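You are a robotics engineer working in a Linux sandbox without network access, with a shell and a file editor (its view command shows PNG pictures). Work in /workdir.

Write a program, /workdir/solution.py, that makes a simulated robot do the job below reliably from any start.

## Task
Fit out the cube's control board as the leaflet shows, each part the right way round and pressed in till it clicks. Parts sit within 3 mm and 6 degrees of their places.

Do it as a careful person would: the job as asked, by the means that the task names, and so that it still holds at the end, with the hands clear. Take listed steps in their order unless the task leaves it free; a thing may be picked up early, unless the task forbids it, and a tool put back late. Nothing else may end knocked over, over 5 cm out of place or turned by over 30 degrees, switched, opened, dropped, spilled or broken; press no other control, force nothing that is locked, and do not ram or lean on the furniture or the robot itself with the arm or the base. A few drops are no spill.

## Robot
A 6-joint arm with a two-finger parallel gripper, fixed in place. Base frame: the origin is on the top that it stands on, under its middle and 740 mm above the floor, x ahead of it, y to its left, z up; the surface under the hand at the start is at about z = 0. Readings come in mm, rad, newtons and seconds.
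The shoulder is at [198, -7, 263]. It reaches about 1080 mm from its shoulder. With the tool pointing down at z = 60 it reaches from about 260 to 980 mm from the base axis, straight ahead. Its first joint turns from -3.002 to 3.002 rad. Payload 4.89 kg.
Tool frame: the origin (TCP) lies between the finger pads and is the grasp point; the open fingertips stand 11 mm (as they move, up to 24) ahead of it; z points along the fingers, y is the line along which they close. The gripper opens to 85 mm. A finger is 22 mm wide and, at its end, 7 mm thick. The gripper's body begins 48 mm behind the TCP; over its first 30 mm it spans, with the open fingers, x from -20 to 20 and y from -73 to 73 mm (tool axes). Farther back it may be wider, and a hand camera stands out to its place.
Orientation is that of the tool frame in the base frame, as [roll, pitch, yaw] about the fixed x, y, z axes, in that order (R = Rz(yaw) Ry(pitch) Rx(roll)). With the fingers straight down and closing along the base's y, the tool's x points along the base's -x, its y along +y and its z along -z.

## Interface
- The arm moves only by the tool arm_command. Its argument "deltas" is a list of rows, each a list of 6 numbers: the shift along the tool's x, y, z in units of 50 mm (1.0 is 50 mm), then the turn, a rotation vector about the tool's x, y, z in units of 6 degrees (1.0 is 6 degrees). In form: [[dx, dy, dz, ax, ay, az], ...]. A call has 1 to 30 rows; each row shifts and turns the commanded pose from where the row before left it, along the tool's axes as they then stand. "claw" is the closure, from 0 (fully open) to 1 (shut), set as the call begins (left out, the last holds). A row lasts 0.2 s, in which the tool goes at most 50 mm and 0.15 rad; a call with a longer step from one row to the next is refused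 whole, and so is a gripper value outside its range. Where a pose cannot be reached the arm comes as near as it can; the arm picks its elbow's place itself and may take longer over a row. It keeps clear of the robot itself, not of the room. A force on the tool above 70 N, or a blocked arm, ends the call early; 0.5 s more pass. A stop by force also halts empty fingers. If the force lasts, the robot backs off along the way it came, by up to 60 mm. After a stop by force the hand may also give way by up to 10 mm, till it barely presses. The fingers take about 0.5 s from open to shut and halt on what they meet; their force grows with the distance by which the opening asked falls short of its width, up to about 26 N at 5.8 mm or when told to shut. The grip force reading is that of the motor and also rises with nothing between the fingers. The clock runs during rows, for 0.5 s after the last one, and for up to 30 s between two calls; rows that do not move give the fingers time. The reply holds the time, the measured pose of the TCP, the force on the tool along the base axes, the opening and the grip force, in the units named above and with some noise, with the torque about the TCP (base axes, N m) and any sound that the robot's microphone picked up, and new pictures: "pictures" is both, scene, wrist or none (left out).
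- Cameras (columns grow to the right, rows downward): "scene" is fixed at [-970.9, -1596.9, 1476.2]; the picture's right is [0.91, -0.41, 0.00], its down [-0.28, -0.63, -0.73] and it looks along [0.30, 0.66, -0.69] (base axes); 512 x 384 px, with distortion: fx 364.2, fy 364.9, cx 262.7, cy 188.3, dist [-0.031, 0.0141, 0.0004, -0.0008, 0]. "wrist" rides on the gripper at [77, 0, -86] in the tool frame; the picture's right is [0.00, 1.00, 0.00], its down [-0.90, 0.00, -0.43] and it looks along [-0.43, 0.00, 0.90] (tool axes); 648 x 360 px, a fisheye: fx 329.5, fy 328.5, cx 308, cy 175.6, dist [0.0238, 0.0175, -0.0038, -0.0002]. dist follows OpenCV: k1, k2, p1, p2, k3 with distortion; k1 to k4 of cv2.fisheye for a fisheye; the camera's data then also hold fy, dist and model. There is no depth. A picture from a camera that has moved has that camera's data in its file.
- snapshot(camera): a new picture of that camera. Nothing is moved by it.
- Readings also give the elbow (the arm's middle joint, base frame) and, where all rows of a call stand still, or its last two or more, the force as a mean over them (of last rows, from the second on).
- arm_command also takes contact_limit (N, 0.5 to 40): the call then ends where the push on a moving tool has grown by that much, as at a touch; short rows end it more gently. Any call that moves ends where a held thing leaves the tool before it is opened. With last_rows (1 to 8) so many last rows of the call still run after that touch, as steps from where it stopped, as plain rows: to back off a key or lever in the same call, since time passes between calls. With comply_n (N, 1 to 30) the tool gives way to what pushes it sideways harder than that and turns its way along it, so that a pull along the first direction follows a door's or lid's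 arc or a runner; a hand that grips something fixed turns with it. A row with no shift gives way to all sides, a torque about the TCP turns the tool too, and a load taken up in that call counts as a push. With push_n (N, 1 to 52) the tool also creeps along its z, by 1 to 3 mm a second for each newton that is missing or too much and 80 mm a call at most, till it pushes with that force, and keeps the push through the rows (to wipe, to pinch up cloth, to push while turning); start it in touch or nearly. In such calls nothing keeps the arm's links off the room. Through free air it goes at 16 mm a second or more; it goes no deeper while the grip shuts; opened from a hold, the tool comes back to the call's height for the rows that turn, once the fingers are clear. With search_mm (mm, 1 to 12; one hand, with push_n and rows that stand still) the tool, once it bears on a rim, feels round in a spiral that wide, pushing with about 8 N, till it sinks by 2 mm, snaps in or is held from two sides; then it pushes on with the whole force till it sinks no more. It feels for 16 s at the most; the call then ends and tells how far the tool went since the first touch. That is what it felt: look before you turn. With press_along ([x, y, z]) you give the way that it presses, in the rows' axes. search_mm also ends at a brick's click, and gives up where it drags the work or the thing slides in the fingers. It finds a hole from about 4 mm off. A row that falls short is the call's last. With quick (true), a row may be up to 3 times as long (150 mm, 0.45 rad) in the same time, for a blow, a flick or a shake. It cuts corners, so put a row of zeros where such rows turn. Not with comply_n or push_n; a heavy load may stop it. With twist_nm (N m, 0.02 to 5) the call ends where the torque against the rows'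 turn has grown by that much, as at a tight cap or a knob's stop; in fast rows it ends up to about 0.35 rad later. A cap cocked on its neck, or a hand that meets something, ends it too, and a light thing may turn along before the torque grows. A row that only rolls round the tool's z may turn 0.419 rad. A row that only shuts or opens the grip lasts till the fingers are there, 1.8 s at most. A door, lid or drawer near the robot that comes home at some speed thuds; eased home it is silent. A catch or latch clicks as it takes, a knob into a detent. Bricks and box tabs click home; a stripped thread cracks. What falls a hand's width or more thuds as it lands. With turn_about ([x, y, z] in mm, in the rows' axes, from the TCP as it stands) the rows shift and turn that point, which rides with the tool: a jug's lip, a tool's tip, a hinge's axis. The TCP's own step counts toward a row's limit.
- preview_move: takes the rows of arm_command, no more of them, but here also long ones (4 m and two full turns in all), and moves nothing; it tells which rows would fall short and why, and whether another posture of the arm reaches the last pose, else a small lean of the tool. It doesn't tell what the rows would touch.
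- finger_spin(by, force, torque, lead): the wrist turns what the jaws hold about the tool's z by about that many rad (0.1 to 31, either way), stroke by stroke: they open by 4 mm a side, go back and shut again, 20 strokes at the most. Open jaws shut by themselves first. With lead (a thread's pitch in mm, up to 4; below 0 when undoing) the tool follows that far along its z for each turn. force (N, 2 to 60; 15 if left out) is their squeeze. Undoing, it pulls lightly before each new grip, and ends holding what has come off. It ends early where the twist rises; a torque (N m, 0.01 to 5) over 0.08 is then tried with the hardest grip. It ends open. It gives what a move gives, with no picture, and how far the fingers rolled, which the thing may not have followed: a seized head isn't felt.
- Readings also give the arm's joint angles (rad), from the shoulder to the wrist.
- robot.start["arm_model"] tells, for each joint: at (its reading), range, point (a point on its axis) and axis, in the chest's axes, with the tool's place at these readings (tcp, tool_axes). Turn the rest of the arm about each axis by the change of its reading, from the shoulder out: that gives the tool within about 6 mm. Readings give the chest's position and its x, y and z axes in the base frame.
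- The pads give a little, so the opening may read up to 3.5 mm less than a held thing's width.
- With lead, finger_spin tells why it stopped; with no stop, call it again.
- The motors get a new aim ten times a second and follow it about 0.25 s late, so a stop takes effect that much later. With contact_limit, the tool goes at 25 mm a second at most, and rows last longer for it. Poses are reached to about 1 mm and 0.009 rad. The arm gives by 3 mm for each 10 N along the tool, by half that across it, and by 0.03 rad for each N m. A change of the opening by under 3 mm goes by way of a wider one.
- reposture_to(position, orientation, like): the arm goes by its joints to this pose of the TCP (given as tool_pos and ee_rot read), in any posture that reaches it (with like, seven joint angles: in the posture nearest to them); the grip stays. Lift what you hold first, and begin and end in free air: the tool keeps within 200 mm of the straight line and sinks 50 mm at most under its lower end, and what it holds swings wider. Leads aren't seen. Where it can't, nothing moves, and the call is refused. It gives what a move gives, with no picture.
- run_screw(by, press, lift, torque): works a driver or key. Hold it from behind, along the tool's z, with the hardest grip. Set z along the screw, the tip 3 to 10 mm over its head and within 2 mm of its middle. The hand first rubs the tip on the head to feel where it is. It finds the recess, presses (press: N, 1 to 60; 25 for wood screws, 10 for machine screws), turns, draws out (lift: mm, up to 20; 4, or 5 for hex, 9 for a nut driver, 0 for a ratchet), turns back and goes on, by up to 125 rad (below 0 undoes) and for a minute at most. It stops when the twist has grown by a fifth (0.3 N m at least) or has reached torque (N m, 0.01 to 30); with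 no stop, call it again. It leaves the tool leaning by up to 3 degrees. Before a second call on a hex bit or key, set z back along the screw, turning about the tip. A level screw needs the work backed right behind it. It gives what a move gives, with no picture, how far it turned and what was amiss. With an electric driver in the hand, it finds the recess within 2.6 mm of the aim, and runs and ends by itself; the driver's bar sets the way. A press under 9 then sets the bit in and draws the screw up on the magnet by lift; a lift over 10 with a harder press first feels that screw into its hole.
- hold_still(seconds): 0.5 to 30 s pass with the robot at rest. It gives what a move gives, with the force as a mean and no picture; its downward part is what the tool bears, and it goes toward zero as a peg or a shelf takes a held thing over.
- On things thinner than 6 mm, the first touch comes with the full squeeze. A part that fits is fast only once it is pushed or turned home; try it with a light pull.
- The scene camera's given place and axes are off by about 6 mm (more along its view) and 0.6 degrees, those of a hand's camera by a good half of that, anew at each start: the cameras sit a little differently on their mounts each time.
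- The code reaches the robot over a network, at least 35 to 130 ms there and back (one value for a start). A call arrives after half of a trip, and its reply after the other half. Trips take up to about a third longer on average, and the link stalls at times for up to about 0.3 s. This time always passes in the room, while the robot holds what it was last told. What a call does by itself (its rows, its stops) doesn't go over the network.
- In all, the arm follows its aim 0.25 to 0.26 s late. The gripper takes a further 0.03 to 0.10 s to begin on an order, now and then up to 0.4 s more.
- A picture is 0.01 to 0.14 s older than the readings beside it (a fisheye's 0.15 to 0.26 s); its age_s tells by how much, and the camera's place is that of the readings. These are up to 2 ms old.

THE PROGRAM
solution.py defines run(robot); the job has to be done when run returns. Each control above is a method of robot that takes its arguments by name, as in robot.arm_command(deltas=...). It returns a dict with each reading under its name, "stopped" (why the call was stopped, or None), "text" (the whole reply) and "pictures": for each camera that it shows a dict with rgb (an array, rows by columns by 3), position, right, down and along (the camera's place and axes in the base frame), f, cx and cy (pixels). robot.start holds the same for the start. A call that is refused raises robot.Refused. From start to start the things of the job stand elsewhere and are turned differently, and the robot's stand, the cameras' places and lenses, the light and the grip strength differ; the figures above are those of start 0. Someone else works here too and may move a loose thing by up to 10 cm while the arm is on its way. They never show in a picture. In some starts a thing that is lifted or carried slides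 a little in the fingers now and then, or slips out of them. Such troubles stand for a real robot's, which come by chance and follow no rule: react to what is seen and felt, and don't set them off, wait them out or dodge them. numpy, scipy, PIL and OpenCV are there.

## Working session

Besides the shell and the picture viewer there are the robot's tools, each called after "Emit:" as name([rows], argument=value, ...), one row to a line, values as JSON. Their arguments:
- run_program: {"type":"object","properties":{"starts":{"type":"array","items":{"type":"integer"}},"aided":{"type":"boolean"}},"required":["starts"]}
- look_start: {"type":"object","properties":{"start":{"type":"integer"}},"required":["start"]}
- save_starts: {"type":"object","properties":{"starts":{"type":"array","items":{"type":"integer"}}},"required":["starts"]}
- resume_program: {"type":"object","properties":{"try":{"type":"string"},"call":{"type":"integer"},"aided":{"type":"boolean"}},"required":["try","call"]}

Start 0 reads:
t: 0.0
tool_pos: [168.3, -528.1, 317.1]
ee_rot: [3.141, 0.0, 3.142]
ft_force: [-0.5, 0.2, -1.2]
torque: [-0.02, 0.0, 0.0]
grip_width: 85.3
grasp_force: 0.1
joint angles: [-1.62, 0.12, 0.0, 1.777, 1.897, 1.571, -1.62]
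elbow: [64.7, -50.9, 684.4]
chest position: [-0.2, -0.0, 262.8]
chest axes: [[1.0, 0.0, 0.0], [0.0, 1.0, 0.0], [0.0, 0.0, 1.0]]
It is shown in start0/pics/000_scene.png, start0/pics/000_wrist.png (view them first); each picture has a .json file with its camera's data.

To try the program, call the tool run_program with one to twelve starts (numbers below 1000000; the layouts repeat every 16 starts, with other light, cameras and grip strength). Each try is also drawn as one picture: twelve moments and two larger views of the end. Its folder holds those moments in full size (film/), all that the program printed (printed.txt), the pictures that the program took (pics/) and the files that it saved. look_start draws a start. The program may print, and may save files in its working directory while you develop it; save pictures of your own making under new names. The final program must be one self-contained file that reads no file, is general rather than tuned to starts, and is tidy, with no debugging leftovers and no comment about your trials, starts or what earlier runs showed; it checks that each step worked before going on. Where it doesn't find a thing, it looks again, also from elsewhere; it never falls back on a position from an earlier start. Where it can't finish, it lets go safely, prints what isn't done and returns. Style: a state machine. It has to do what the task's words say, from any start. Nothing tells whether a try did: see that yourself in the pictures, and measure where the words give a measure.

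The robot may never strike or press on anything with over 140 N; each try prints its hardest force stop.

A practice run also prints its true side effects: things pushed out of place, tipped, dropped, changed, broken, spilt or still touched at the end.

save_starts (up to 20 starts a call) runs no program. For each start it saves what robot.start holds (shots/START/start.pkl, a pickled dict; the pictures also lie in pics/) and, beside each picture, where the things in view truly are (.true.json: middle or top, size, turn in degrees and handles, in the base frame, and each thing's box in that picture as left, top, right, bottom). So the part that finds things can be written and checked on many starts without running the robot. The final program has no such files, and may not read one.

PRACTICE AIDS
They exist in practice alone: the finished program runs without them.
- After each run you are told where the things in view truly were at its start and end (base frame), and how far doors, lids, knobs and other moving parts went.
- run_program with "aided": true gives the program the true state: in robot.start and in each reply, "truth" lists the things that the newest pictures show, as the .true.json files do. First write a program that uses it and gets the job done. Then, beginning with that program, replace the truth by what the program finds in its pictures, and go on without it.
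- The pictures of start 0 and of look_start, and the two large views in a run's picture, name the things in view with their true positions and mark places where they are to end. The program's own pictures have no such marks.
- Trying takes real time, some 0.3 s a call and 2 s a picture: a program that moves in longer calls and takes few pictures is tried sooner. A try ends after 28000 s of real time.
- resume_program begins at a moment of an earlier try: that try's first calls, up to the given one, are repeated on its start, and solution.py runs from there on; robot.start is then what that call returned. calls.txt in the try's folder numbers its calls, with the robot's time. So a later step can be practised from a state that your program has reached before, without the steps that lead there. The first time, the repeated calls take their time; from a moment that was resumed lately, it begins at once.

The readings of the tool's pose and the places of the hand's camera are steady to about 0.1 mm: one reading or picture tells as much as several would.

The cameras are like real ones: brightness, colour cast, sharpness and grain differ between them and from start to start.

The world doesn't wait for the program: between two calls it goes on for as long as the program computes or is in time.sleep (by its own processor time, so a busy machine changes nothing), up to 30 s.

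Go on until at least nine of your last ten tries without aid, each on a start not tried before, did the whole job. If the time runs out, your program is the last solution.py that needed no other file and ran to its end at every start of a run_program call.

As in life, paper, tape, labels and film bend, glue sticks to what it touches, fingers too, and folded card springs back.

```bash
cd /workdir; ls -laR . | head -50; cat start0/pics/*.json; nproc; free -g
```

```text
.:
total 16
drwxr-xr-x  4 agent agent 4096 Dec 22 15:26 .
drwxr-xr-x 22 root  root  4096 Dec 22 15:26 ..
drwxr-xr-x  2 agent agent 4096 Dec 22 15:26 pics
drwxr-xr-x  3 agent agent 4096 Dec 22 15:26 start0

./pics:
total 8
drwxr-xr-x 2 agent agent 4096 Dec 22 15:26 .
drwxr-xr-x 4 agent agent 4096 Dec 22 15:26 ..

./start0:
total 12
drwxr-xr-x 3 agent agent 4096 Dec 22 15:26 .
drwxr-xr-x 4 agent agent 4096 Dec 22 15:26 ..
drwxr-xr-x 2 agent agent 4096 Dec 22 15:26 pics

./start0/pics:
total 564
drwxr-xr-x 2 agent agent   4096 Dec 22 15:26 .
drwxr-xr-x 3 agent agent   4096 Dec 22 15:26 ..
-rw-r--r-- 1 agent agent    277 Jan  1  1970 000_scene.json
-rw-r--r-- 1 agent agent 260389 Jan  1  1970 000_scene.png
-rw-r--r-- 1 agent agent    269 Jan  1  1970 000_wrist.json
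-rw-r--r-- 1 agent agent 298934 Jan  1  1970 000_wrist.png
{"position": [-970.9, -1596.9, 1476.2], "right": [0.9106, -0.4132, 0.0], "down": [-0.2841, -0.6261, -0.7262], "along": [0.3001, 0.6613, -0.6875], "f": 364.2, "cx": 262.7, "cy": 188.3, "fy": 364.9, "dist": [-0.031, 0.0141, 0.0004, -0.0008, 0], "model": "radial", "age_s": 0.112}{"position": [91.5, -528.1, 402.1], "right": [0.0004, 1.0, 0.0011], "down": [0.9028, -0.0008, 0.4299], "along": [0.4299, 0.0009, -0.9028], "f": 329.5, "cx": 308.0, "cy": 175.6, "fy": 328.5, "dist": [0.0238, 0.0175, -0.0038, -0.0002], "model": "fisheye", "age_s": 0.219}2
               total        used        free      shared  buff/cache   available
Mem:               3           0           3           0           0           3
Swap:              0           0           0
```

View /workdir/start0/pics/000_scene.png

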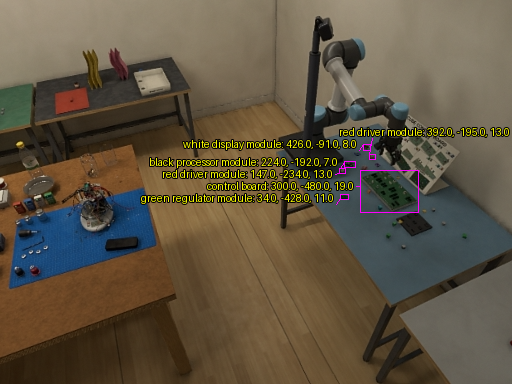

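View /workdir/start0/pics/000_wrist.png

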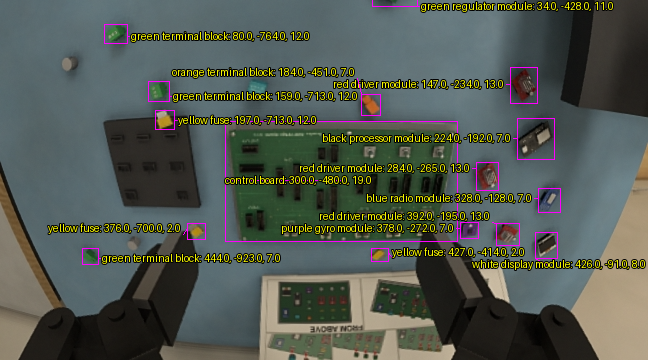

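Emit:
save_starts(starts=[0,1,2,3,4,5,6,7,8,9,10,11,12,13,14,15])

```text
shots/0: start.pkl, pics/000_scene.true.json, pics/000_wrist.true.json
shots/1: start.pkl, pics/000_scene.true.json, pics/000_wrist.true.json
shots/2: start.pkl, pics/000_scene.true.json, pics/000_wrist.true.json
shots/3: start.pkl, pics/000_scene.true.json, pics/000_wrist.true.json
shots/4: start.pkl, pics/000_scene.true.json, pics/000_wrist.true.json
shots/5: start.pkl, pics/000_scene.true.json, pics/000_wrist.true.json
shots/6: start.pkl, pics/000_scene.true.json, pics/000_wrist.true.json
shots/7: start.pkl, pics/000_scene.true.json, pics/000_wrist.true.json
shots/8: start.pkl, pics/000_scene.true.json, pics/000_wrist.true.json
shots/9: start.pkl, pics/000_scene.true.json, pics/000_wrist.true.json
shots/10: start.pkl, pics/000_scene.true.json, pics/000_wrist.true.json
shots/11: start.pkl, pics/000_scene.true.json, pics/000_wrist.true.json
shots/12: start.pkl, pics/000_scene.true.json, pics/000_wrist.true.json
shots/13: start.pkl, pics/000_scene.true.json, pics/000_wrist.true.json
shots/14: start.pkl, pics/000_scene.true.json, pics/000_wrist.true.json
shots/15: start.pkl, pics/000_scene.true.json, pics/000_wrist.true.json
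```

Emit:
look_start(start=1)

```text
t: 0.0
tool_pos: [595.1, 230.8, 295.4]
ee_rot: [-3.141, 0.0, -3.141]
ft_force: [-0.9, -0.2, -0.6]
torque: [-0.03, 0.02, 0.02]
grip_width: 85.2
grasp_force: 0.1
joint angles: [0.175, 0.239, 0.0, 1.695, 1.932, 1.571, 0.175]
elbow: [157.2, 23.8, 675.9]
chest position: [-0.0, 0.0, 262.9]
chest axes: [[1.0, 0.0, 0.0], [0.0, 1.0, 0.0], [0.0, 0.0, 1.0]]
pictures: runs/002_start1/pics/000_scene.png, runs/002_start1/pics/000_wrist.png
```

```bash
cd /workdir; ls -la shots/0 shots/0/pics; cat shots/0/pics/000_wrist.true.json; echo; cat shots/0/pics/000_scene.true.json; python3 -c "
import pickle
d=pickle.load(open('shots/0/start.pkl','rb'))
for k,v in d.items():
    if k!='pictures': print(k,v)
    else:
        for c,p in v.items(): print(c,{a:(b if a!='rgb' else b.shape) for a,b in p.items()})
"; python3 -V; pip list 2>/dev/null; which gcc g++ cc
```

```text
shots/0:
total 1276
drwxr-xr-x  3 agent agent    4096 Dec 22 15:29 .
drwxr-xr-x 18 agent agent    4096 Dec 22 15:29 ..
drwxr-xr-x  2 agent agent    4096 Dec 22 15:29 pics
-rw-r--r--  1 agent agent 1292534 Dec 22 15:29 start.pkl

shots/0/pics:
total 560
drwxr-xr-x 2 agent agent   4096 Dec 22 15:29 .
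drwxr-xr-x 3 agent agent   4096 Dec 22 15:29 ..
-rw-r--r-- 1 agent agent    277 Jan  1  1970 000_scene.json
-rw-r--r-- 1 agent agent 264821 Jan  1  1970 000_scene.png
-rw-r--r-- 1 agent agent   2500 Jan  1  1970 000_scene.true.json
-rw-r--r-- 1 agent agent    269 Jan  1  1970 000_wrist.json
-rw-r--r-- 1 agent agent 282145 Jan  1  1970 000_wrist.png
-rw-r--r-- 1 agent agent   2781 Jan  1  1970 000_wrist.true.json
{"time_s": 0.0, "things": [{"name": "control board", "centre": [300.0, -480.0, 19.0], "size": [304.0, 184.0, 38.0], "yaw": -90.0, "tilt": 0, "foot_top_z": [0.0, 38.0], "box": [225, 121, 457, 241]}, {"name": "black processor module", "centre": [224.0, -192.0, 7.0], "size": [32.0, 58.0, 14.0], "yaw": 36.0, "tilt": 0, "foot_top_z": [0.0, 15.0], "box": [517, 118, 554, 159]}, {"name": "green regulator module", "centre": [34.0, -428.0, 11.0], "size": [28.0, 46.0, 22.0], "yaw": 64.0, "tilt": 0, "foot_top_z": [0.0, 22.0], "box": [372, -43, 417, 6]}, {"name": "purple gyro module", "centre": [378.0, -272.0, 7.0], "size": [26.0, 26.0, 14.0], "yaw": 97.0, "tilt": 0, "foot_top_z": [0.0, 14.0], "box": [460, 222, 478, 238]}, {"name": "blue radio module", "centre": [328.0, -128.0, 7.0], "size": [26.0, 40.0, 14.0], "yaw": -108.0, "tilt": 0, "foot_top_z": [0.0, 15.0], "box": [538, 188, 560, 212]}, {"name": "white display module", "centre": [426.0, -91.0, 8.0], "size": [38.0, 38.0, 15.0], "yaw": 124.0, "tilt": 0, "foot_top_z": [0.0, 15.0], "box": [535, 232, 557, 258]}, {"name": "red driver module", "centre": [392.0, -195.0, 13.0], "size": [28.0, 36.0, 25.0], "yaw": -21.0, "tilt": 0, "foot_top_z": [0.0, 25.0], "box": [496, 223, 519, 245]}, {"name": "red driver module", "centre": [147.0, -234.0, 13.0], "size": [28.0, 36.0, 25.0], "yaw": -48.0, "tilt": 0, "foot_top_z": [0.0, 25.0], "box":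 [510, 67, 537, 103]}, {"name": "red driver module", "centre": [284.0, -265.0, 13.0], "size": [28.0, 36.0, 25.0], "yaw": -58.0, "tilt": 0, "foot_top_z": [0.0, 25.0], "box": [476, 162, 498, 190]}, {"name": "yellow fuse", "centre": [376.0, -700.0, 2.0], "size": [19.0, 5.0, 21.0], "yaw": 127.0, "tilt": 86, "foot_top_z": [-1.0, 6.0], "box": [187, 223, 205, 239]}, {"name": "yellow fuse", "centre": [427.0, -414.0, 2.0], "size": [19.0, 5.0, 21.0], "yaw": -37.0, "tilt": 86, "foot_top_z": [-1.0, 6.0], "box": [371, 248, 388, 261]}, {"name": "yellow fuse", "centre": [197.0, -713.0, 12.0], "size": [19.0, 5.0, 21.0], "yaw": 106.0, "tilt": 86, "foot_top_z": [9.0, 16.0], "box": [155, 110, 174, 129]}, {"name": "green terminal block", "centre": [80.0, -764.0, 12.0], "size": [17.0, 14.0, 24.0], "yaw": 114.0, "tilt": 0, "foot_top_z": [0.0, 24.0], "box": [104, 24, 127, 43]}, {"name": "green terminal block", "centre": [159.0, -713.0, 12.0], "size": [17.0, 14.0, 24.0], "yaw": 11.0, "tilt": 0, "foot_top_z": [0.0, 24.0], "box": [148, 81, 169, 101]}, {"name": "green terminal block", "centre": [444.0, -923.0, 7.0], "size": [17.0, 14.0, 24.0], "yaw": -48.0, "tilt": 90, "foot_top_z": [0.0, 14.0], "box": [82, 248, 98, 264]}, {"name": "orange terminal block", "centre": [184.0, -451.0, 7.0], "size": [12.0, 14.0, 24.0], "yaw": 129.0, "tilt": 90, "foot_top_z": [0.0, 14.0], "box": [361, 94, 380, 115]}]}
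{"time_s": 0.0, "things": [{"name": "control board", "centre": [300.0, -480.0, 19.0], "size": [304.0, 184.0, 38.0], "yaw": -90.0, "tilt": 0, "foot_top_z": [0.0, 38.0], "box": [360, 170, 418, 212]}, {"name": "black processor module", "centre": [224.0, -192.0, 7.0], "size": [32.0, 58.0, 14.0], "yaw": 36.0, "tilt": 0, "foot_top_z": [0.0, 15.0], "box": [344, 161, 355, 167]}, {"name": "green regulator module", "centre": [34.0, -428.0, 11.0], "size": [28.0, 46.0, 22.0], "yaw": 64.0, "tilt": 0, "foot_top_z": [0.0, 22.0], "box": [340, 194, 348, 199]}, {"name": "purple gyro module", "centre": [378.0, -272.0, 7.0], "size": [26.0, 26.0, 14.0], "yaw": 97.0, "tilt": 0, "foot_top_z": [0.0, 14.0]}, {"name": "blue radio module", "centre": [328.0, -128.0, 7.0], "size": [26.0, 40.0, 14.0], "yaw": -108.0, "tilt": 0, "foot_top_z": [0.0, 15.0]}, {"name": "white display module", "centre": [426.0, -91.0, 8.0], "size": [38.0, 38.0, 15.0], "yaw": 124.0, "tilt": 0, "foot_top_z": [0.0, 15.0], "box": [363, 144, 370, 150]}, {"name": "red driver module", "centre": [392.0, -195.0, 13.0], "size": [28.0, 36.0, 25.0], "yaw": -21.0, "tilt": 0, "foot_top_z": [0.0, 25.0], "box": [369, 154, 375, 159]}, {"name": "red driver module", "centre": [147.0, -234.0, 13.0], "size": [28.0, 36.0, 25.0], "yaw": -48.0, "tilt": 0, "foot_top_z": [0.0, 25.0], "box": [339, 168, 345, 173]}, {"name": "red driver module", "centre": [284.0, -265.0, 13.0], "size": [28.0, 36.0, 25.0], "yaw": -58.0, "tilt": 0, "foot_top_z": [0.0, 25.0]}, {"name": "yellow fuse", "centre": [376.0, -700.0, 2.0], "size": [19.0, 5.0, 21.0], "yaw": 127.0, "tilt": 86, "foot_top_z": [-1.0, 6.0]}, {"name": "yellow fuse", "centre": [427.0, -414.0, 2.0], "size": [19.0, 5.0, 21.0], "yaw": -37.0, "tilt": 86, "foot_top_z": [-1.0, 6.0]}, {"name": "yellow fuse", "centre":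 [197.0, -713.0, 12.0], "size": [19.0, 5.0, 21.0], "yaw": 106.0, "tilt": 86, "foot_top_z": [9.0, 16.0]}, {"name": "green terminal block", "centre": [80.0, -764.0, 12.0], "size": [17.0, 14.0, 24.0], "yaw": 114.0, "tilt": 0, "foot_top_z": [0.0, 24.0]}, {"name": "green terminal block", "centre": [159.0, -713.0, 12.0], "size": [17.0, 14.0, 24.0], "yaw": 11.0, "tilt": 0, "foot_top_z": [0.0, 24.0]}, {"name": "green terminal block", "centre": [444.0, -923.0, 7.0], "size": [17.0, 14.0, 24.0], "yaw": -48.0, "tilt": 90, "foot_top_z": [0.0, 14.0]}, {"name": "orange terminal block", "centre": [184.0, -451.0, 7.0], "size": [12.0, 14.0, 24.0], "yaw": 129.0, "tilt": 90, "foot_top_z": [0.0, 14.0]}]}stopped None
text t: 0.0
tool_pos: [168.3, -528.1, 317.1]
ee_rot: [3.141, 0.0, 3.142]
ft_force: [-0.5, 0.2, -1.2]
torque: [-0.02, 0.0, 0.0]
grip_width: 85.3
grasp_force: 0.1
joint angles: [-1.62, 0.12, 0.0, 1.777, 1.897, 1.571, -1.62]
elbow: [64.7, -50.9, 684.4]
chest position: [-0.2, -0.0, 262.8]
chest axes: [[1.0, 0.0, 0.0], [0.0, 1.0, 0.0], [0.0, 0.0, 1.0]]
t 0.0
tool_pos [168.3, -528.1, 317.1]
ee_rot [3.141, 0.0, 3.142]
ft_force [-0.5, 0.2, -1.2]
torque [-0.02, 0.0, 0.0]
grip_width 85.3
grasp_force 0.1
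joint angles [-1.62, 0.12, 0.0, 1.777, 1.897, 1.571, -1.62]
elbow [64.7, -50.9, 684.4]
chest position [-0.2, -0.0, 262.8]
chest axes [[1.0, 0.0, 0.0], [0.0, 1.0, 0.0], [0.0, 0.0, 1.0]]
scene {'position': array([ -970.9, -1596.9,  1476.2]), 'right': array([ 0.9106, -0.4132,  0.    ]), 'down': array([-0.2841, -0.6261, -0.7262]), 'along': array([ 0.3001,  0.6613, -0.6875]), 'f': 364.2, 'cx': 262.7, 'cy': 188.3, 'fy': 364.9, 'dist': array([-0.031 ,  0.0141,  0.0004, -0.0008,  0.    ]), 'model': 'radial', 'age_s': 0.112, 'rgb': (384, 512, 3)}
wrist {'position': array([  91.5, -528.1,  402.1]), 'right': array([4.0e-04, 1.0e+00, 1.1e-03]), 'down': array([ 9.028e-01, -8.000e-04,  4.299e-01]), 'along': array([ 4.299e-01,  9.000e-04, -9.028e-01]), 'f': 329.5, 'cx': 308.0, 'cy': 175.6, 'fy': 328.5, 'dist': array([ 0.0238,  0.0175, -0.0038, -0.0002]), 'model': 'fisheye', 'age_s': 0.219, 'rgb': (360, 648, 3)}
arm_model {'at': [-1.61949, 0.12025, 0.0, 1.77727, 1.89787, 1.57062, -1.61897], 'range': [[-2.96706, 2.96706], [-1.65806, 1.95477], [0.0, 0.0], [0.03491, 2.86234], [-1.15192, 4.76475], [-2.96706, 2.96706], [-3.05433, 3.05433]], 'point': [[60.0, 0.0, 0.0], [197.8, -6.7, 0.0], [197.8, -6.7, 0.0], [64.5, -51.3, 422.0], [46.5, -422.1, 296.2], [173.3, -428.3, 296.2], [168.5, -528.2, 196.2]], 'axis': [[0.0, 0.0, 1.0], [0.9988, -0.0486, 0.0], [0.0, 0.0, 0.0], [0.9988, -0.0486, 0.0], [-0.9988, 0.0486, 0.0], [0.0486, 0.9988, -0.0004], [0.0001, -0.0004, -1.0]], 'slides': [False, False, False, False, False, False, False], 'tcp': [168.5, -528.2, 54.2], 'tool_axes': [[-1.0, 0.0004, -0.0001], [0.0004, 1.0, -0.0004], [0.0001, -0.0004, -1.0]]}
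Python 3.13.15which: no gcc in (/usr/local/sbin:/usr/local/bin:/usr/sbin:/usr/bin:/sbin:/bin)
which: no g++ in (/usr/local/sbin:/usr/local/bin:/usr/sbin:/usr/bin:/sbin:/bin)
which: no cc in (/usr/local/sbin:/usr/local/bin:/usr/sbin:/usr/bin:/sbin:/bin)
```

View /workdir/runs/002_start1/pics/000_wrist.png

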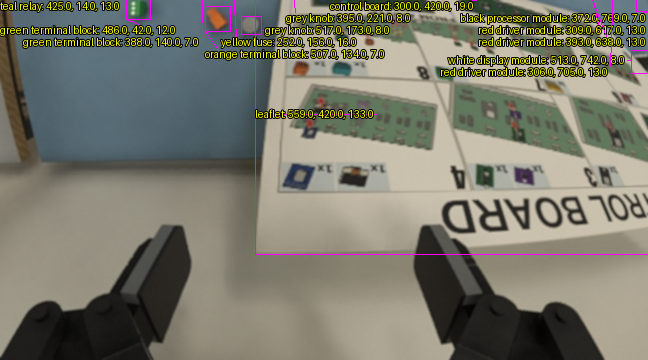

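View /workdir/runs/002_start1/pics/000_scene.png

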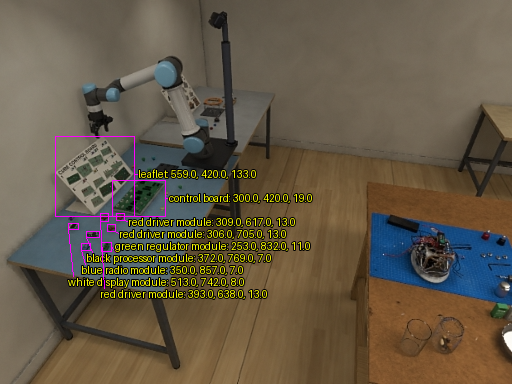

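```bash
cd /workdir; python3 -m pip list 2>/dev/null; python3 -c "
import cv2, scipy, numpy, PIL; print(cv2.__version__, scipy.__version__, numpy.__version__, PIL.__version__)
import pkgutil; print([m.name for m in pkgutil.iter_modules() if 'site-packages' in str(m.module_finder)])"
python3 -c "
import json,pickle
for s in range(16):
    d=pickle.load(open(f'shots/{s}/start.pkl','rb'))
    th={}
    for c in ('scene','wrist'):
        for t in json.load(open(f'shots/{s}/pics/000_{c}.true.json'))['things']:
            th[(t['name'],tuple(t['centre']))]=t
    w=d['pictures']['wrist']
    print('==',s,d['tool_pos'],d['chest position'],w['f'],w['cx'],w['cy'],w['rgb'].shape,w['model'],w['position']-d['tool_pos'],w['along'], d['pictures']['scene']['position'], len(th))
    for k in sorted(th):
        t=th[k]
        if s<3 or t['name'] in ('control board','leaflet'): print('  ',t['name'],t['centre'],t['size'],t['yaw'],t['tilt'],t['foot_top_z'], [x for x in t if x not in ('name','centre','size','yaw','tilt','foot_top_z','box')])
"
python3 -c "
import cv2,numpy as np
for c,sc in (('scene',1),('wrist',.8)):
    im=[cv2.resize(cv2.imread(f'shots/{s}/pics/000_{c}.png'),None,fx=sc,fy=sc,interpolation=cv2.INTER_AREA) for s in range(16)]
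    cv2.imwrite(f'pics/m_{c}.png',np.vstack([np.hstack(im[i*4:i*4+4]) for i in range(4)]))
"
```

```text
4.12.0 1.16.1 2.3.5 12.3.0
['OpenGL', 'PIL', 'absl', 'etils', 'fsspec', 'glfw', 'importlib_resources', 'mujoco', 'numpy', 'scipy', 'typing_extensions', 'zipp']
== 0 [168.3, -528.1, 317.1] [-0.2, -0.0, 262.8] 329.5 308.0 175.6 (360, 648, 3) fisheye [-76.8   0.   85. ] [ 4.299e-01  9.000e-04 -9.028e-01] [ -970.9 -1596.9  1476.2] 16
   black processor module [224.0, -192.0, 7.0] [32.0, 58.0, 14.0] 36.0 0 [0.0, 15.0] []
   blue radio module [328.0, -128.0, 7.0] [26.0, 40.0, 14.0] -108.0 0 [0.0, 15.0] []
   control board [300.0, -480.0, 19.0] [304.0, 184.0, 38.0] -90.0 0 [0.0, 38.0] []
   green regulator module [34.0, -428.0, 11.0] [28.0, 46.0, 22.0] 64.0 0 [0.0, 22.0] []
   green terminal block [80.0, -764.0, 12.0] [17.0, 14.0, 24.0] 114.0 0 [0.0, 24.0] []
   green terminal block [159.0, -713.0, 12.0] [17.0, 14.0, 24.0] 11.0 0 [0.0, 24.0] []
   green terminal block [444.0, -923.0, 7.0] [17.0, 14.0, 24.0] -48.0 90 [0.0, 14.0] []
   orange terminal block [184.0, -451.0, 7.0] [12.0, 14.0, 24.0] 129.0 90 [0.0, 14.0] []
   purple gyro module [378.0, -272.0, 7.0] [26.0, 26.0, 14.0] 97.0 0 [0.0, 14.0] []
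   red driver module [147.0, -234.0, 13.0] [28.0, 36.0, 25.0] -48.0 0 [0.0, 25.0] []
   red driver module [284.0, -265.0, 13.0] [28.0, 36.0, 25.0] -58.0 0 [0.0, 25.0] []
   red driver module [392.0, -195.0, 13.0] [28.0, 36.0, 25.0] -21.0 0 [0.0, 25.0] []
   white display module [426.0, -91.0, 8.0] [38.0, 38.0, 15.0] 124.0 0 [0.0, 15.0] []
   yellow fuse [197.0, -713.0, 12.0] [19.0, 5.0, 21.0] 106.0 86 [9.0, 16.0] []
   yellow fuse [376.0, -700.0, 2.0] [19.0, 5.0, 21.0] 127.0 86 [-1.0, 6.0] []
   yellow fuse [427.0, -414.0, 2.0] [19.0, 5.0, 21.0] -37.0 86 [-1.0, 6.0] []
== 1 [595.1, 230.8, 295.4] [-0.0, 0.0, 262.9] 329.5 308.0 175.6 (360, 648, 3) fisheye [-77.   -0.2  84.9] [ 4.303e-01  8.000e-04 -9.027e-01] [-781.4 1809.7 1255.8] 16
   black processor module [372.0, 769.0, 7.0] [32.0, 58.0, 14.0] -88.0 0 [0.0, 15.0] []
   blue radio module [350.0, 857.0, 7.0] [26.0, 40.0, 14.0] 6.0 0 [0.0, 15.0] []
   control board [300.0, 420.0, 19.0] [304.0, 184.0, 38.0] -90.0 0 [0.0, 38.0] []
   green regulator module [253.0, 832.0, 11.0] [28.0, 46.0, 22.0] -173.0 0 [0.0, 22.0] []
   green terminal block [388.0, 140.0, 7.0] [17.0, 14.0, 24.0] -79.0 90 [0.0, 14.0] []
   green terminal block [486.0, 42.0, 12.0] [17.0, 14.0, 24.0] -7.0 0 [0.0, 24.0] []
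   grey knob [395.0, 221.0, 8.0] [18.0, 18.0, 16.0] 144.0 0 [0.0, 16.0] []
   grey knob [517.0, 173.0, 8.0] [18.0, 18.0, 16.0] 122.0 0 [0.0, 16.0] []
   leaflet [559.0, 420.0, 133.0] [420.0, 193.0, 265.0] -90.0 0 [0.0, 265.0] []
   orange terminal block [507.0, 134.0, 7.0] [12.0, 14.0, 24.0] 123.0 90 [0.0, 14.0] []
   red driver module [306.0, 705.0, 13.0] [28.0, 36.0, 25.0] 76.0 0 [0.0, 25.0] []
   red driver module [309.0, 617.0, 13.0] [28.0, 36.0, 25.0] 3.0 0 [0.0, 25.0] []
   red driver module [393.0, 638.0, 13.0] [28.0, 36.0, 25.0] -12.0 0 [0.0, 25.0] []
   teal relay [425.0, 14.0, 13.0] [20.0, 16.0, 26.0] 44.0 0 [0.0, 26.0] []
   white display module [513.0, 742.0, 8.0] [38.0, 38.0, 15.0] 102.0 0 [0.0, 15.0] []
   yellow fuse [252.0, 156.0, 16.0] [19.0, 5.0, 21.0] 114.0 109 [10.0, 22.0] []
== 2 [419.7, -220.0, 335.8] [-0.2, 0.1, 263.1] 329.5 308.0 175.6 (360, 648, 3) fisheye [-77.2   0.3  84.8] [ 4.299e-01 -2.000e-04 -9.029e-01] [  797.3 -1573.6  1563.9] 16
   black processor module [548.0, 51.0, 7.0] [32.0, 58.0, 14.0] 76.0 0 [0.0, 15.0] []
   blue radio module [474.0, 297.0, 7.0] [26.0, 40.0, 14.0] -21.0 0 [0.0, 15.0] []
   control board [540.0, -262.0, 19.0] [304.0, 184.0, 38.0] 45.0 0 [0.0, 38.0] []
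   green regulator module [328.0, 44.0, 11.0] [28.0, 46.0, 22.0] -119.0 0 [0.0, 22.0] []
   green terminal block [731.0, -215.0, 7.0] [17.0, 14.0, 24.0] -77.0 90 [0.0, 14.0] []
   green terminal block [883.0, -251.0, 12.0] [17.0, 14.0, 24.0] 97.0 0 [0.0, 24.0] []
   green terminal block [888.0, -386.0, 7.0] [17.0, 14.0, 24.0] -158.0 90 [0.0, 14.0] []
   orange terminal block [619.0, 16.0, 7.0] [12.0, 14.0, 24.0] -162.0 90 [0.0, 14.0] []
   purple gyro module [432.0, 216.0, 7.0] [26.0, 26.0, 14.0] -24.0 0 [0.0, 14.0] []
   red driver module [331.0, -102.0, 13.0] [28.0, 36.0, 25.0] -2.0 0 [0.0, 25.0] []
   red driver module [392.0, -129.0, 13.0] [28.0, 36.0, 25.0] 153.0 0 [0.0, 25.0] []
   red driver module [410.0, 4.0, 13.0] [28.0, 36.0, 25.0] 177.0 0 [0.0, 25.0] []
   teal relay [824.0, -219.0, 13.0] [20.0, 16.0, 26.0] 50.0 0 [0.0, 26.0] []
   white display module [247.0, -5.0, 8.0] [38.0, 38.0, 15.0] -54.0 0 [0.0, 15.0] []
   yellow fuse [596.0, -518.0, 2.0] [19.0, 5.0, 21.0] -20.0 86 [-1.0, 6.0] []
   yellow fuse [911.0, -220.0, 2.0] [19.0, 5.0, 21.0] -29.0 86 [-1.0, 6.0] []
== 3 [343.9, -493.9, 346.1] [0.0, 0.1, 262.9] 329.5 308.0 175.6 (360, 648, 3) fisheye [-76.8   0.3  84.7] [ 4.311e-01 -8.000e-04 -9.024e-01] [1587.6  567.4 1382. ] 16
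   control board [270.0, -250.0, 19.0] [304.0, 184.0, 38.0] 180.0 0 [0.0, 38.0] []
== 4 [442.0, -55.9, 321.6] [0.1, 0.2, 263.1] 329.5 308.0 175.6 (360, 648, 3) fisheye [-77.   0.  85.] [ 0.4313 -0.0016 -0.9021] [ 663.  -315.  1594.3] 16
   control board [480.0, 300.0, 19.0] [304.0, 184.0, 38.0] 0.0 0 [0.0, 38.0] []
== 5 [569.4, 173.8, 341.7] [-0.1, 0.1, 262.9] 329.5 308.0 175.6 (360, 648, 3) fisheye [-76.7  -0.1  85. ] [ 0.4317 -0.0016 -0.902 ] [  723.9 -1271.1  1302. ] 16
   control board [516.0, -134.0, 19.0] [304.0, 184.0, 38.0] -49.0 0 [0.0, 38.0] []
== 6 [267.1, -548.3, 328.4] [-0.1, 0.1, 262.8] 329.5 308.0 175.6 (360, 648, 3) fisheye [-76.9   0.2  85.1] [ 4.298e-01 -2.000e-04 -9.029e-01] [ -981.6 -1278.5  1597. ] 16
   control board [300.0, -430.0, 19.0] [304.0, 184.0, 38.0] -90.0 0 [0.0, 38.0] []
== 7 [512.3, -98.3, 249.5] [0.0, 0.0, 263.1] 329.5 308.0 175.6 (360, 648, 3) fisheye [-77.1  -0.2  84.6] [ 4.293e-01  1.000e-04 -9.032e-01] [ 454.3 1575.4 1584. ] 16
   control board [473.0, 86.0, 19.0] [304.0, 184.0, 38.0] 139.0 0 [0.0, 38.0] []
== 8 [80.3, -466.0, 285.8] [0.1, 0.0, 263.1] 329.5 308.0 175.6 (360, 648, 3) fisheye [-76.6   0.4  84.6] [ 0.4313  0.     -0.9022] [1565.2  968.  1418.6] 16
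   control board [398.0, -177.0, 19.0] [304.0, 184.0, 38.0] 107.0 0 [0.0, 38.0] []
== 9 [456.8, -160.3, 246.4] [0.2, 0.0, 263.1] 329.5 308.0 175.6 (360, 648, 3) fisheye [-76.6   0.   85.3] [ 0.4298 -0.0011 -0.9029] [  467.1 -1375.9  1242.1] 16
   control board [478.0, -43.0, 19.0] [304.0, 184.0, 38.0] -41.0 0 [0.0, 38.0] []
== 10 [-148.2, -761.4, 241.9] [-0.1, -0.1, 262.9] 329.5 308.0 175.6 (360, 648, 3) fisheye [-77.1  -0.3  85.1] [ 4.289e-01 -8.000e-04 -9.034e-01] [ -453.8 -1541.2  1499.3] 15
   control board [330.0, -394.0, 19.0] [304.0, 184.0, 38.0] -88.0 0 [0.0, 38.0] []
== 11 [487.9, -159.3, 284.8] [-0.1, -0.2, 263.0] 329.5 308.0 175.6 (360, 648, 3) fisheye [-77.3   0.2  84.9] [ 4.313e-01 -6.000e-04 -9.022e-01] [  882.6 -1483.5  1489.6] 16
   control board [499.0, -197.0, 19.0] [304.0, 184.0, 38.0] -94.0 0 [0.0, 38.0] []
== 12 [634.7, -17.1, 291.6] [-0.2, -0.1, 263.0] 329.5 308.0 175.6 (360, 648, 3) fisheye [-76.8  -0.1  85. ] [ 4.283e-01  3.000e-04 -9.036e-01] [  667.1 -1557.3  1104.2] 16
   control board [540.0, -118.0, 19.0] [304.0, 184.0, 38.0] -46.0 0 [0.0, 38.0] []
== 13 [484.8, 53.1, 348.9] [0.1, -0.1, 263.0] 329.5 308.0 175.6 (360, 648, 3) fisheye [-76.7  -0.4  84.8] [ 4.300e-01  2.000e-04 -9.029e-01] [   69.1 -1665.9  1169. ] 16
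   control board [521.0, -94.0, 19.0] [304.0, 184.0, 38.0] -48.0 0 [0.0, 38.0] []
== 14 [311.4, -424.7, 290.1] [0.2, 0.1, 262.8] 329.5 308.0 175.6 (360, 648, 3) fisheye [-76.9   0.2  85.1] [ 4.292e-01  5.000e-04 -9.033e-01] [ -689.5 -1515.1  1086. ] 16
   control board [300.0, -480.0, 19.0] [304.0, 184.0, 38.0] -90.0 0 [0.0, 38.0] []
== 15 [543.2, -80.3, 314.6] [0.0, -0.0, 263.0] 329.5 308.0 175.6 (360, 648, 3) fisheye [-77.2   0.1  85.3] [ 4.307e-01  6.000e-04 -9.025e-01] [ -668.9 -1703.6  1342.2] 14
   control board [250.0, -430.0, 19.0] [304.0, 184.0, 38.0] -90.0 0 [0.0, 38.0] []
   leaflet [509.0, -424.0, 133.0] [420.0, 193.0, 265.0] -91.0 0 [0.0, 265.0] []
```

View /workdir/pics/m_scene.png

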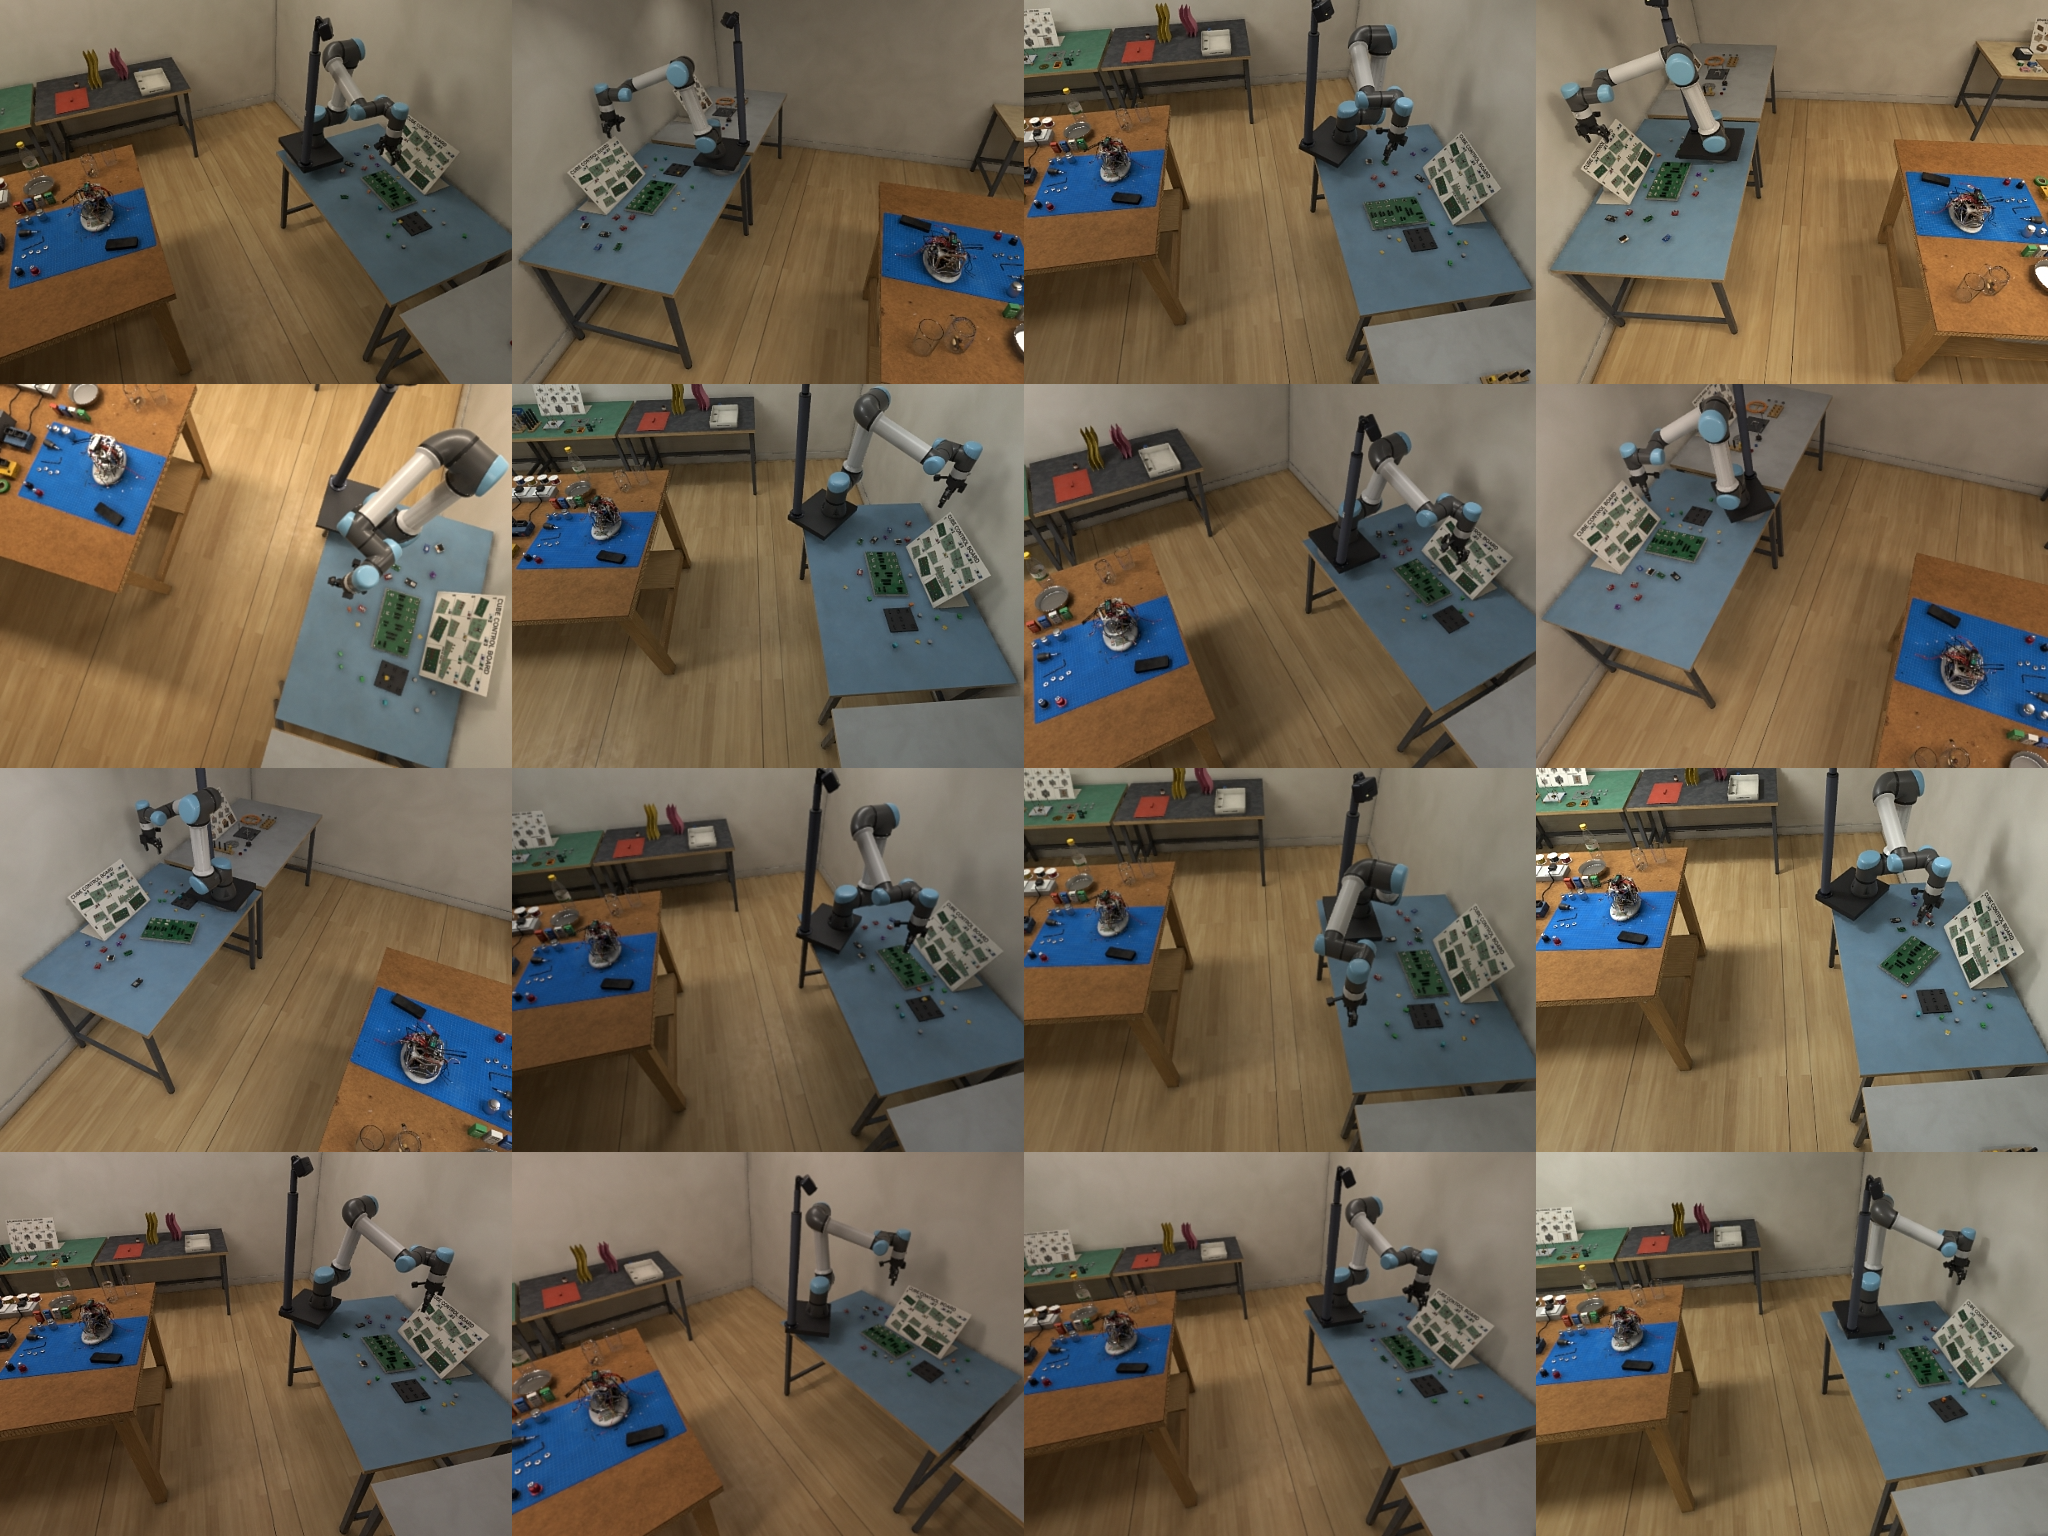

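View /workdir/pics/m_wrist.png

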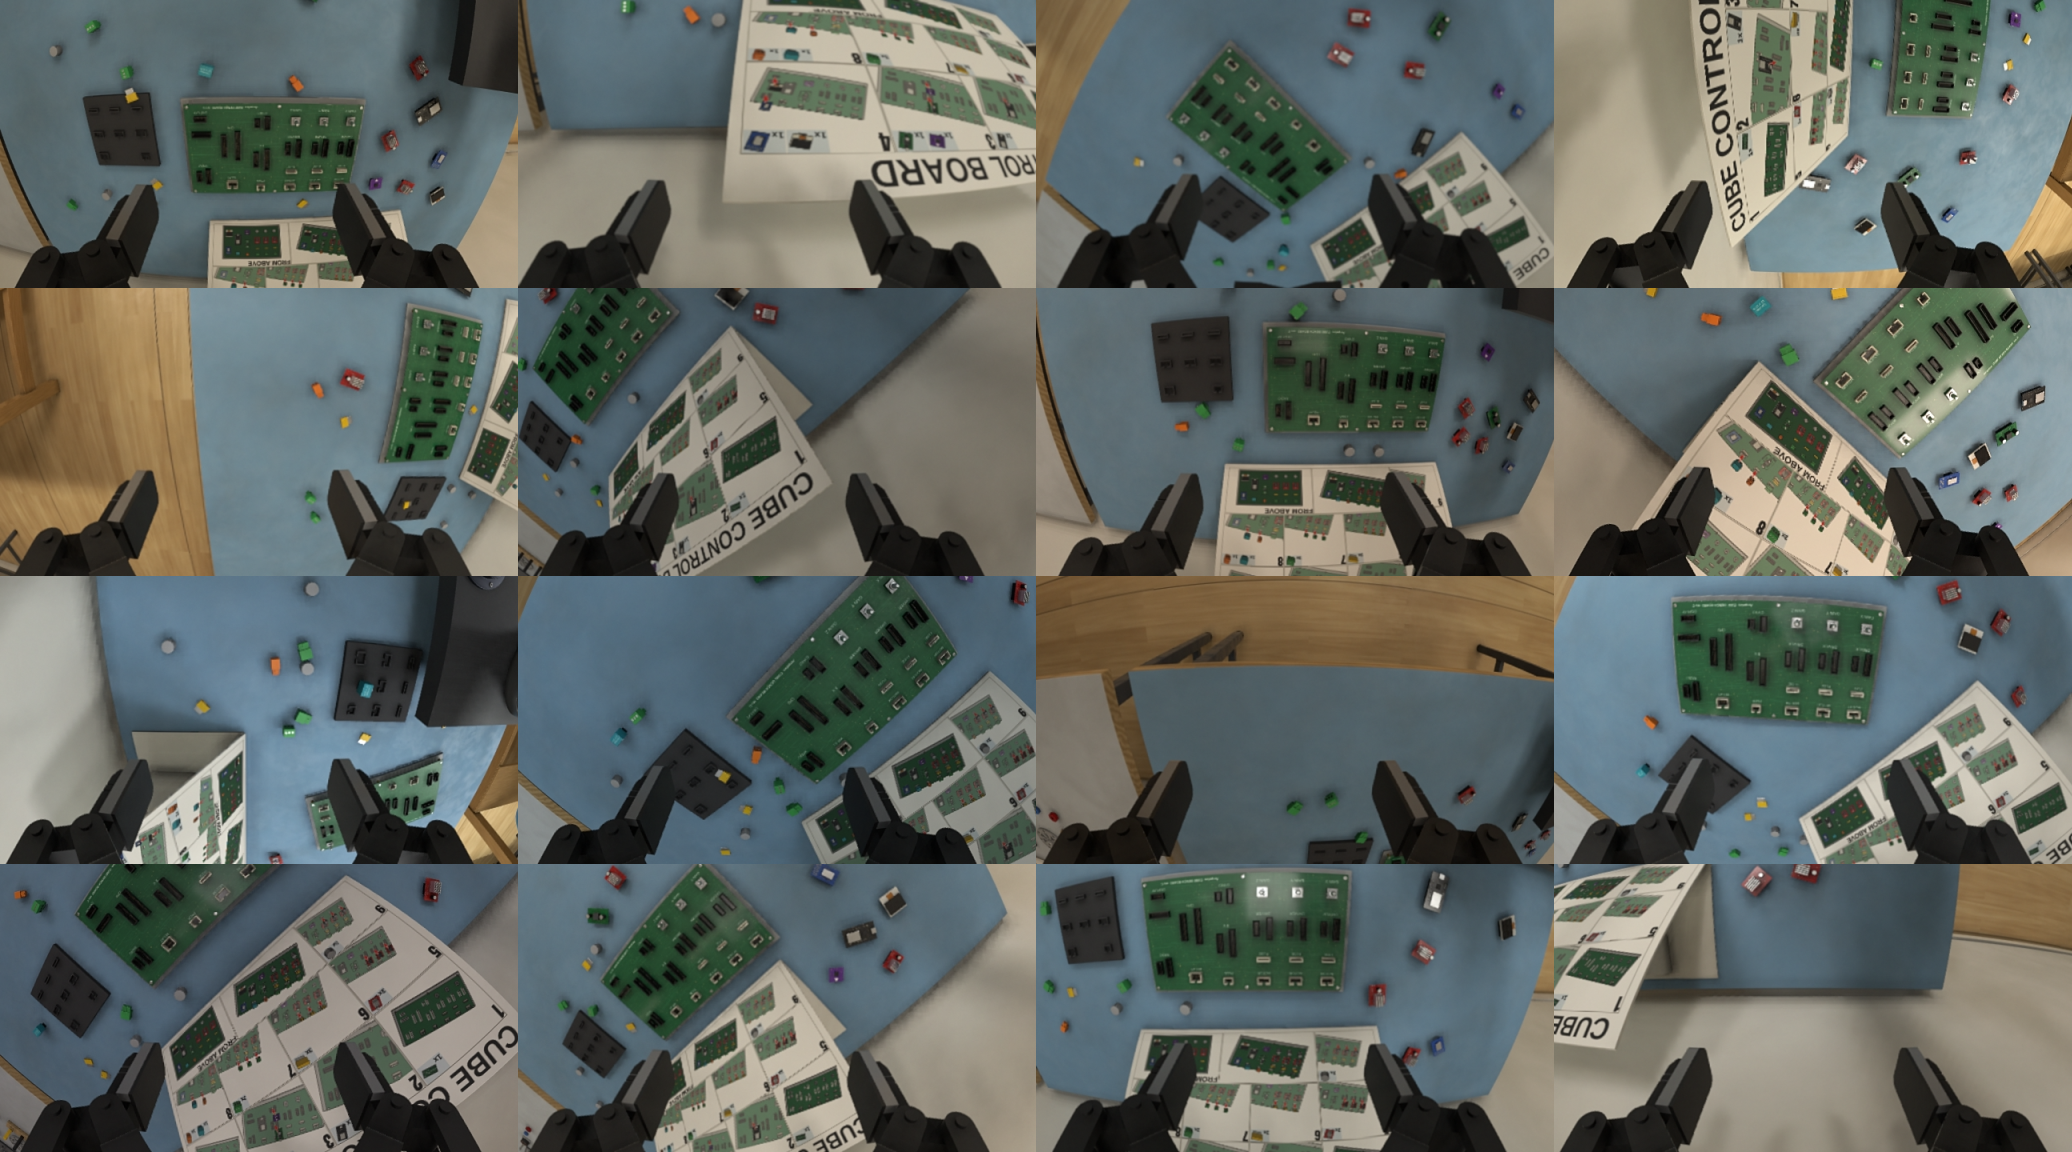

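```bash
mkdir -p /workdir/dev; cd /workdir; cat > dev/lib0.py <<'EOF'
import numpy as np, pickle, time
from scipy.spatial.transform import Rotation as Rot
def Rz(a): return Rot.from_euler('z',a,degrees=True).as_matrix()
def Ry(a): return Rot.from_euler('y',a,degrees=True).as_matrix()
def Rx(a): return Rot.from_euler('x',a,degrees=True).as_matrix()
DOWN=np.diag([-1.,1,-1])
CAMP=np.array([77.,0,-86]); CAMA=np.array([-0.43,0,0.903])
class Arm:
    def __init__(s,robot):
        s.r=robot; s.log=[]; s.take(robot.start); s.cp=s.p.copy(); s.cR=s.R.copy()
    def take(s,o):
        s.o=o; s.p=np.array(o['tool_pos'],float); s.R=Rot.from_euler('xyz',o['ee_rot']).as_matrix(); s.log.append(o); return o
    def rows(s,p,R,step=45,astep=0.14):
        p=np.array(p,float)
        rv=Rot.from_matrix(s.cR.T@R).as_rotvec()
        n=int(max(1,np.ceil(np.linalg.norm(p-s.cp)/step),np.ceil(np.linalg.norm(rv)/astep)))
        out=[]
        for i in range(n):
            Ri=s.cR@Rot.from_rotvec(rv*i/n).as_matrix()
            out.append(list(Ri.T@(p-s.cp)/n/50)+list(np.degrees(rv/n)/6))
        s.cp=p.copy(); s.cR=R.copy()
        return out
    def go(s,p,R=None,step=45,still=0,sync=True,**k):
        if R is None: R=s.cR
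        if sync: s.cp=s.p.copy(); s.cR=s.R.copy()
        rows=s.rows(p,R,step)+[[0]*6]*still
        while len(rows)>30:
            s.take(s.r.arm_command(deltas=rows[:30])); rows=rows[30:]
        o=s.take(s.r.arm_command(deltas=rows,**k))
        print(len(s.log)-1,'t',o['t'],'aim',np.round(p,1),'err',np.round(s.p-p,2),np.round(np.degrees(Rot.from_matrix(s.R@R.T).as_rotvec()),2),'F',o['ft_force'],'w',o['grip_width'],o['grasp_force'],o['stopped'],o.get('sound',''))
        return o
    def look(s,pt,R,d,**k):
        p=np.array(pt,float)-R@(CAMP+CAMA*d)
        return s.go(p,R,still=2,pictures='wrist',**k)
    def save(s): pickle.dump(s.log,open('log.pkl','wb'))
EOF
cat dev/lib0.py > solution.py; cat >> solution.py <<'EOF'
def run(robot):
    a=Arm(robot)
    print([k for k in robot.start], [m for m in dir(robot) if not m.startswith('_')])
    R=Ry(-40)@DOWN
    a.look([540,-480,170],R,300)
    print(a.o['text'])
    for z,x in ((240,600),(165,550),(95,500)):
        for y in (-130,0,130):
            a.look([x,-480+y,z],R,165)
    a.go([300,-480,250],R)
    R=Ry(15)@DOWN
    a.look([330,-480,15],R,260)
    for x in (270,350):
        for y in (-100,0,100):
            a.look([x,-480+y,15],R,165)
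    print(a.o.get('truth'))
    a.go([300,-480,250],DOWN)
    a.save()
EOF
```

```text
(no output)
```

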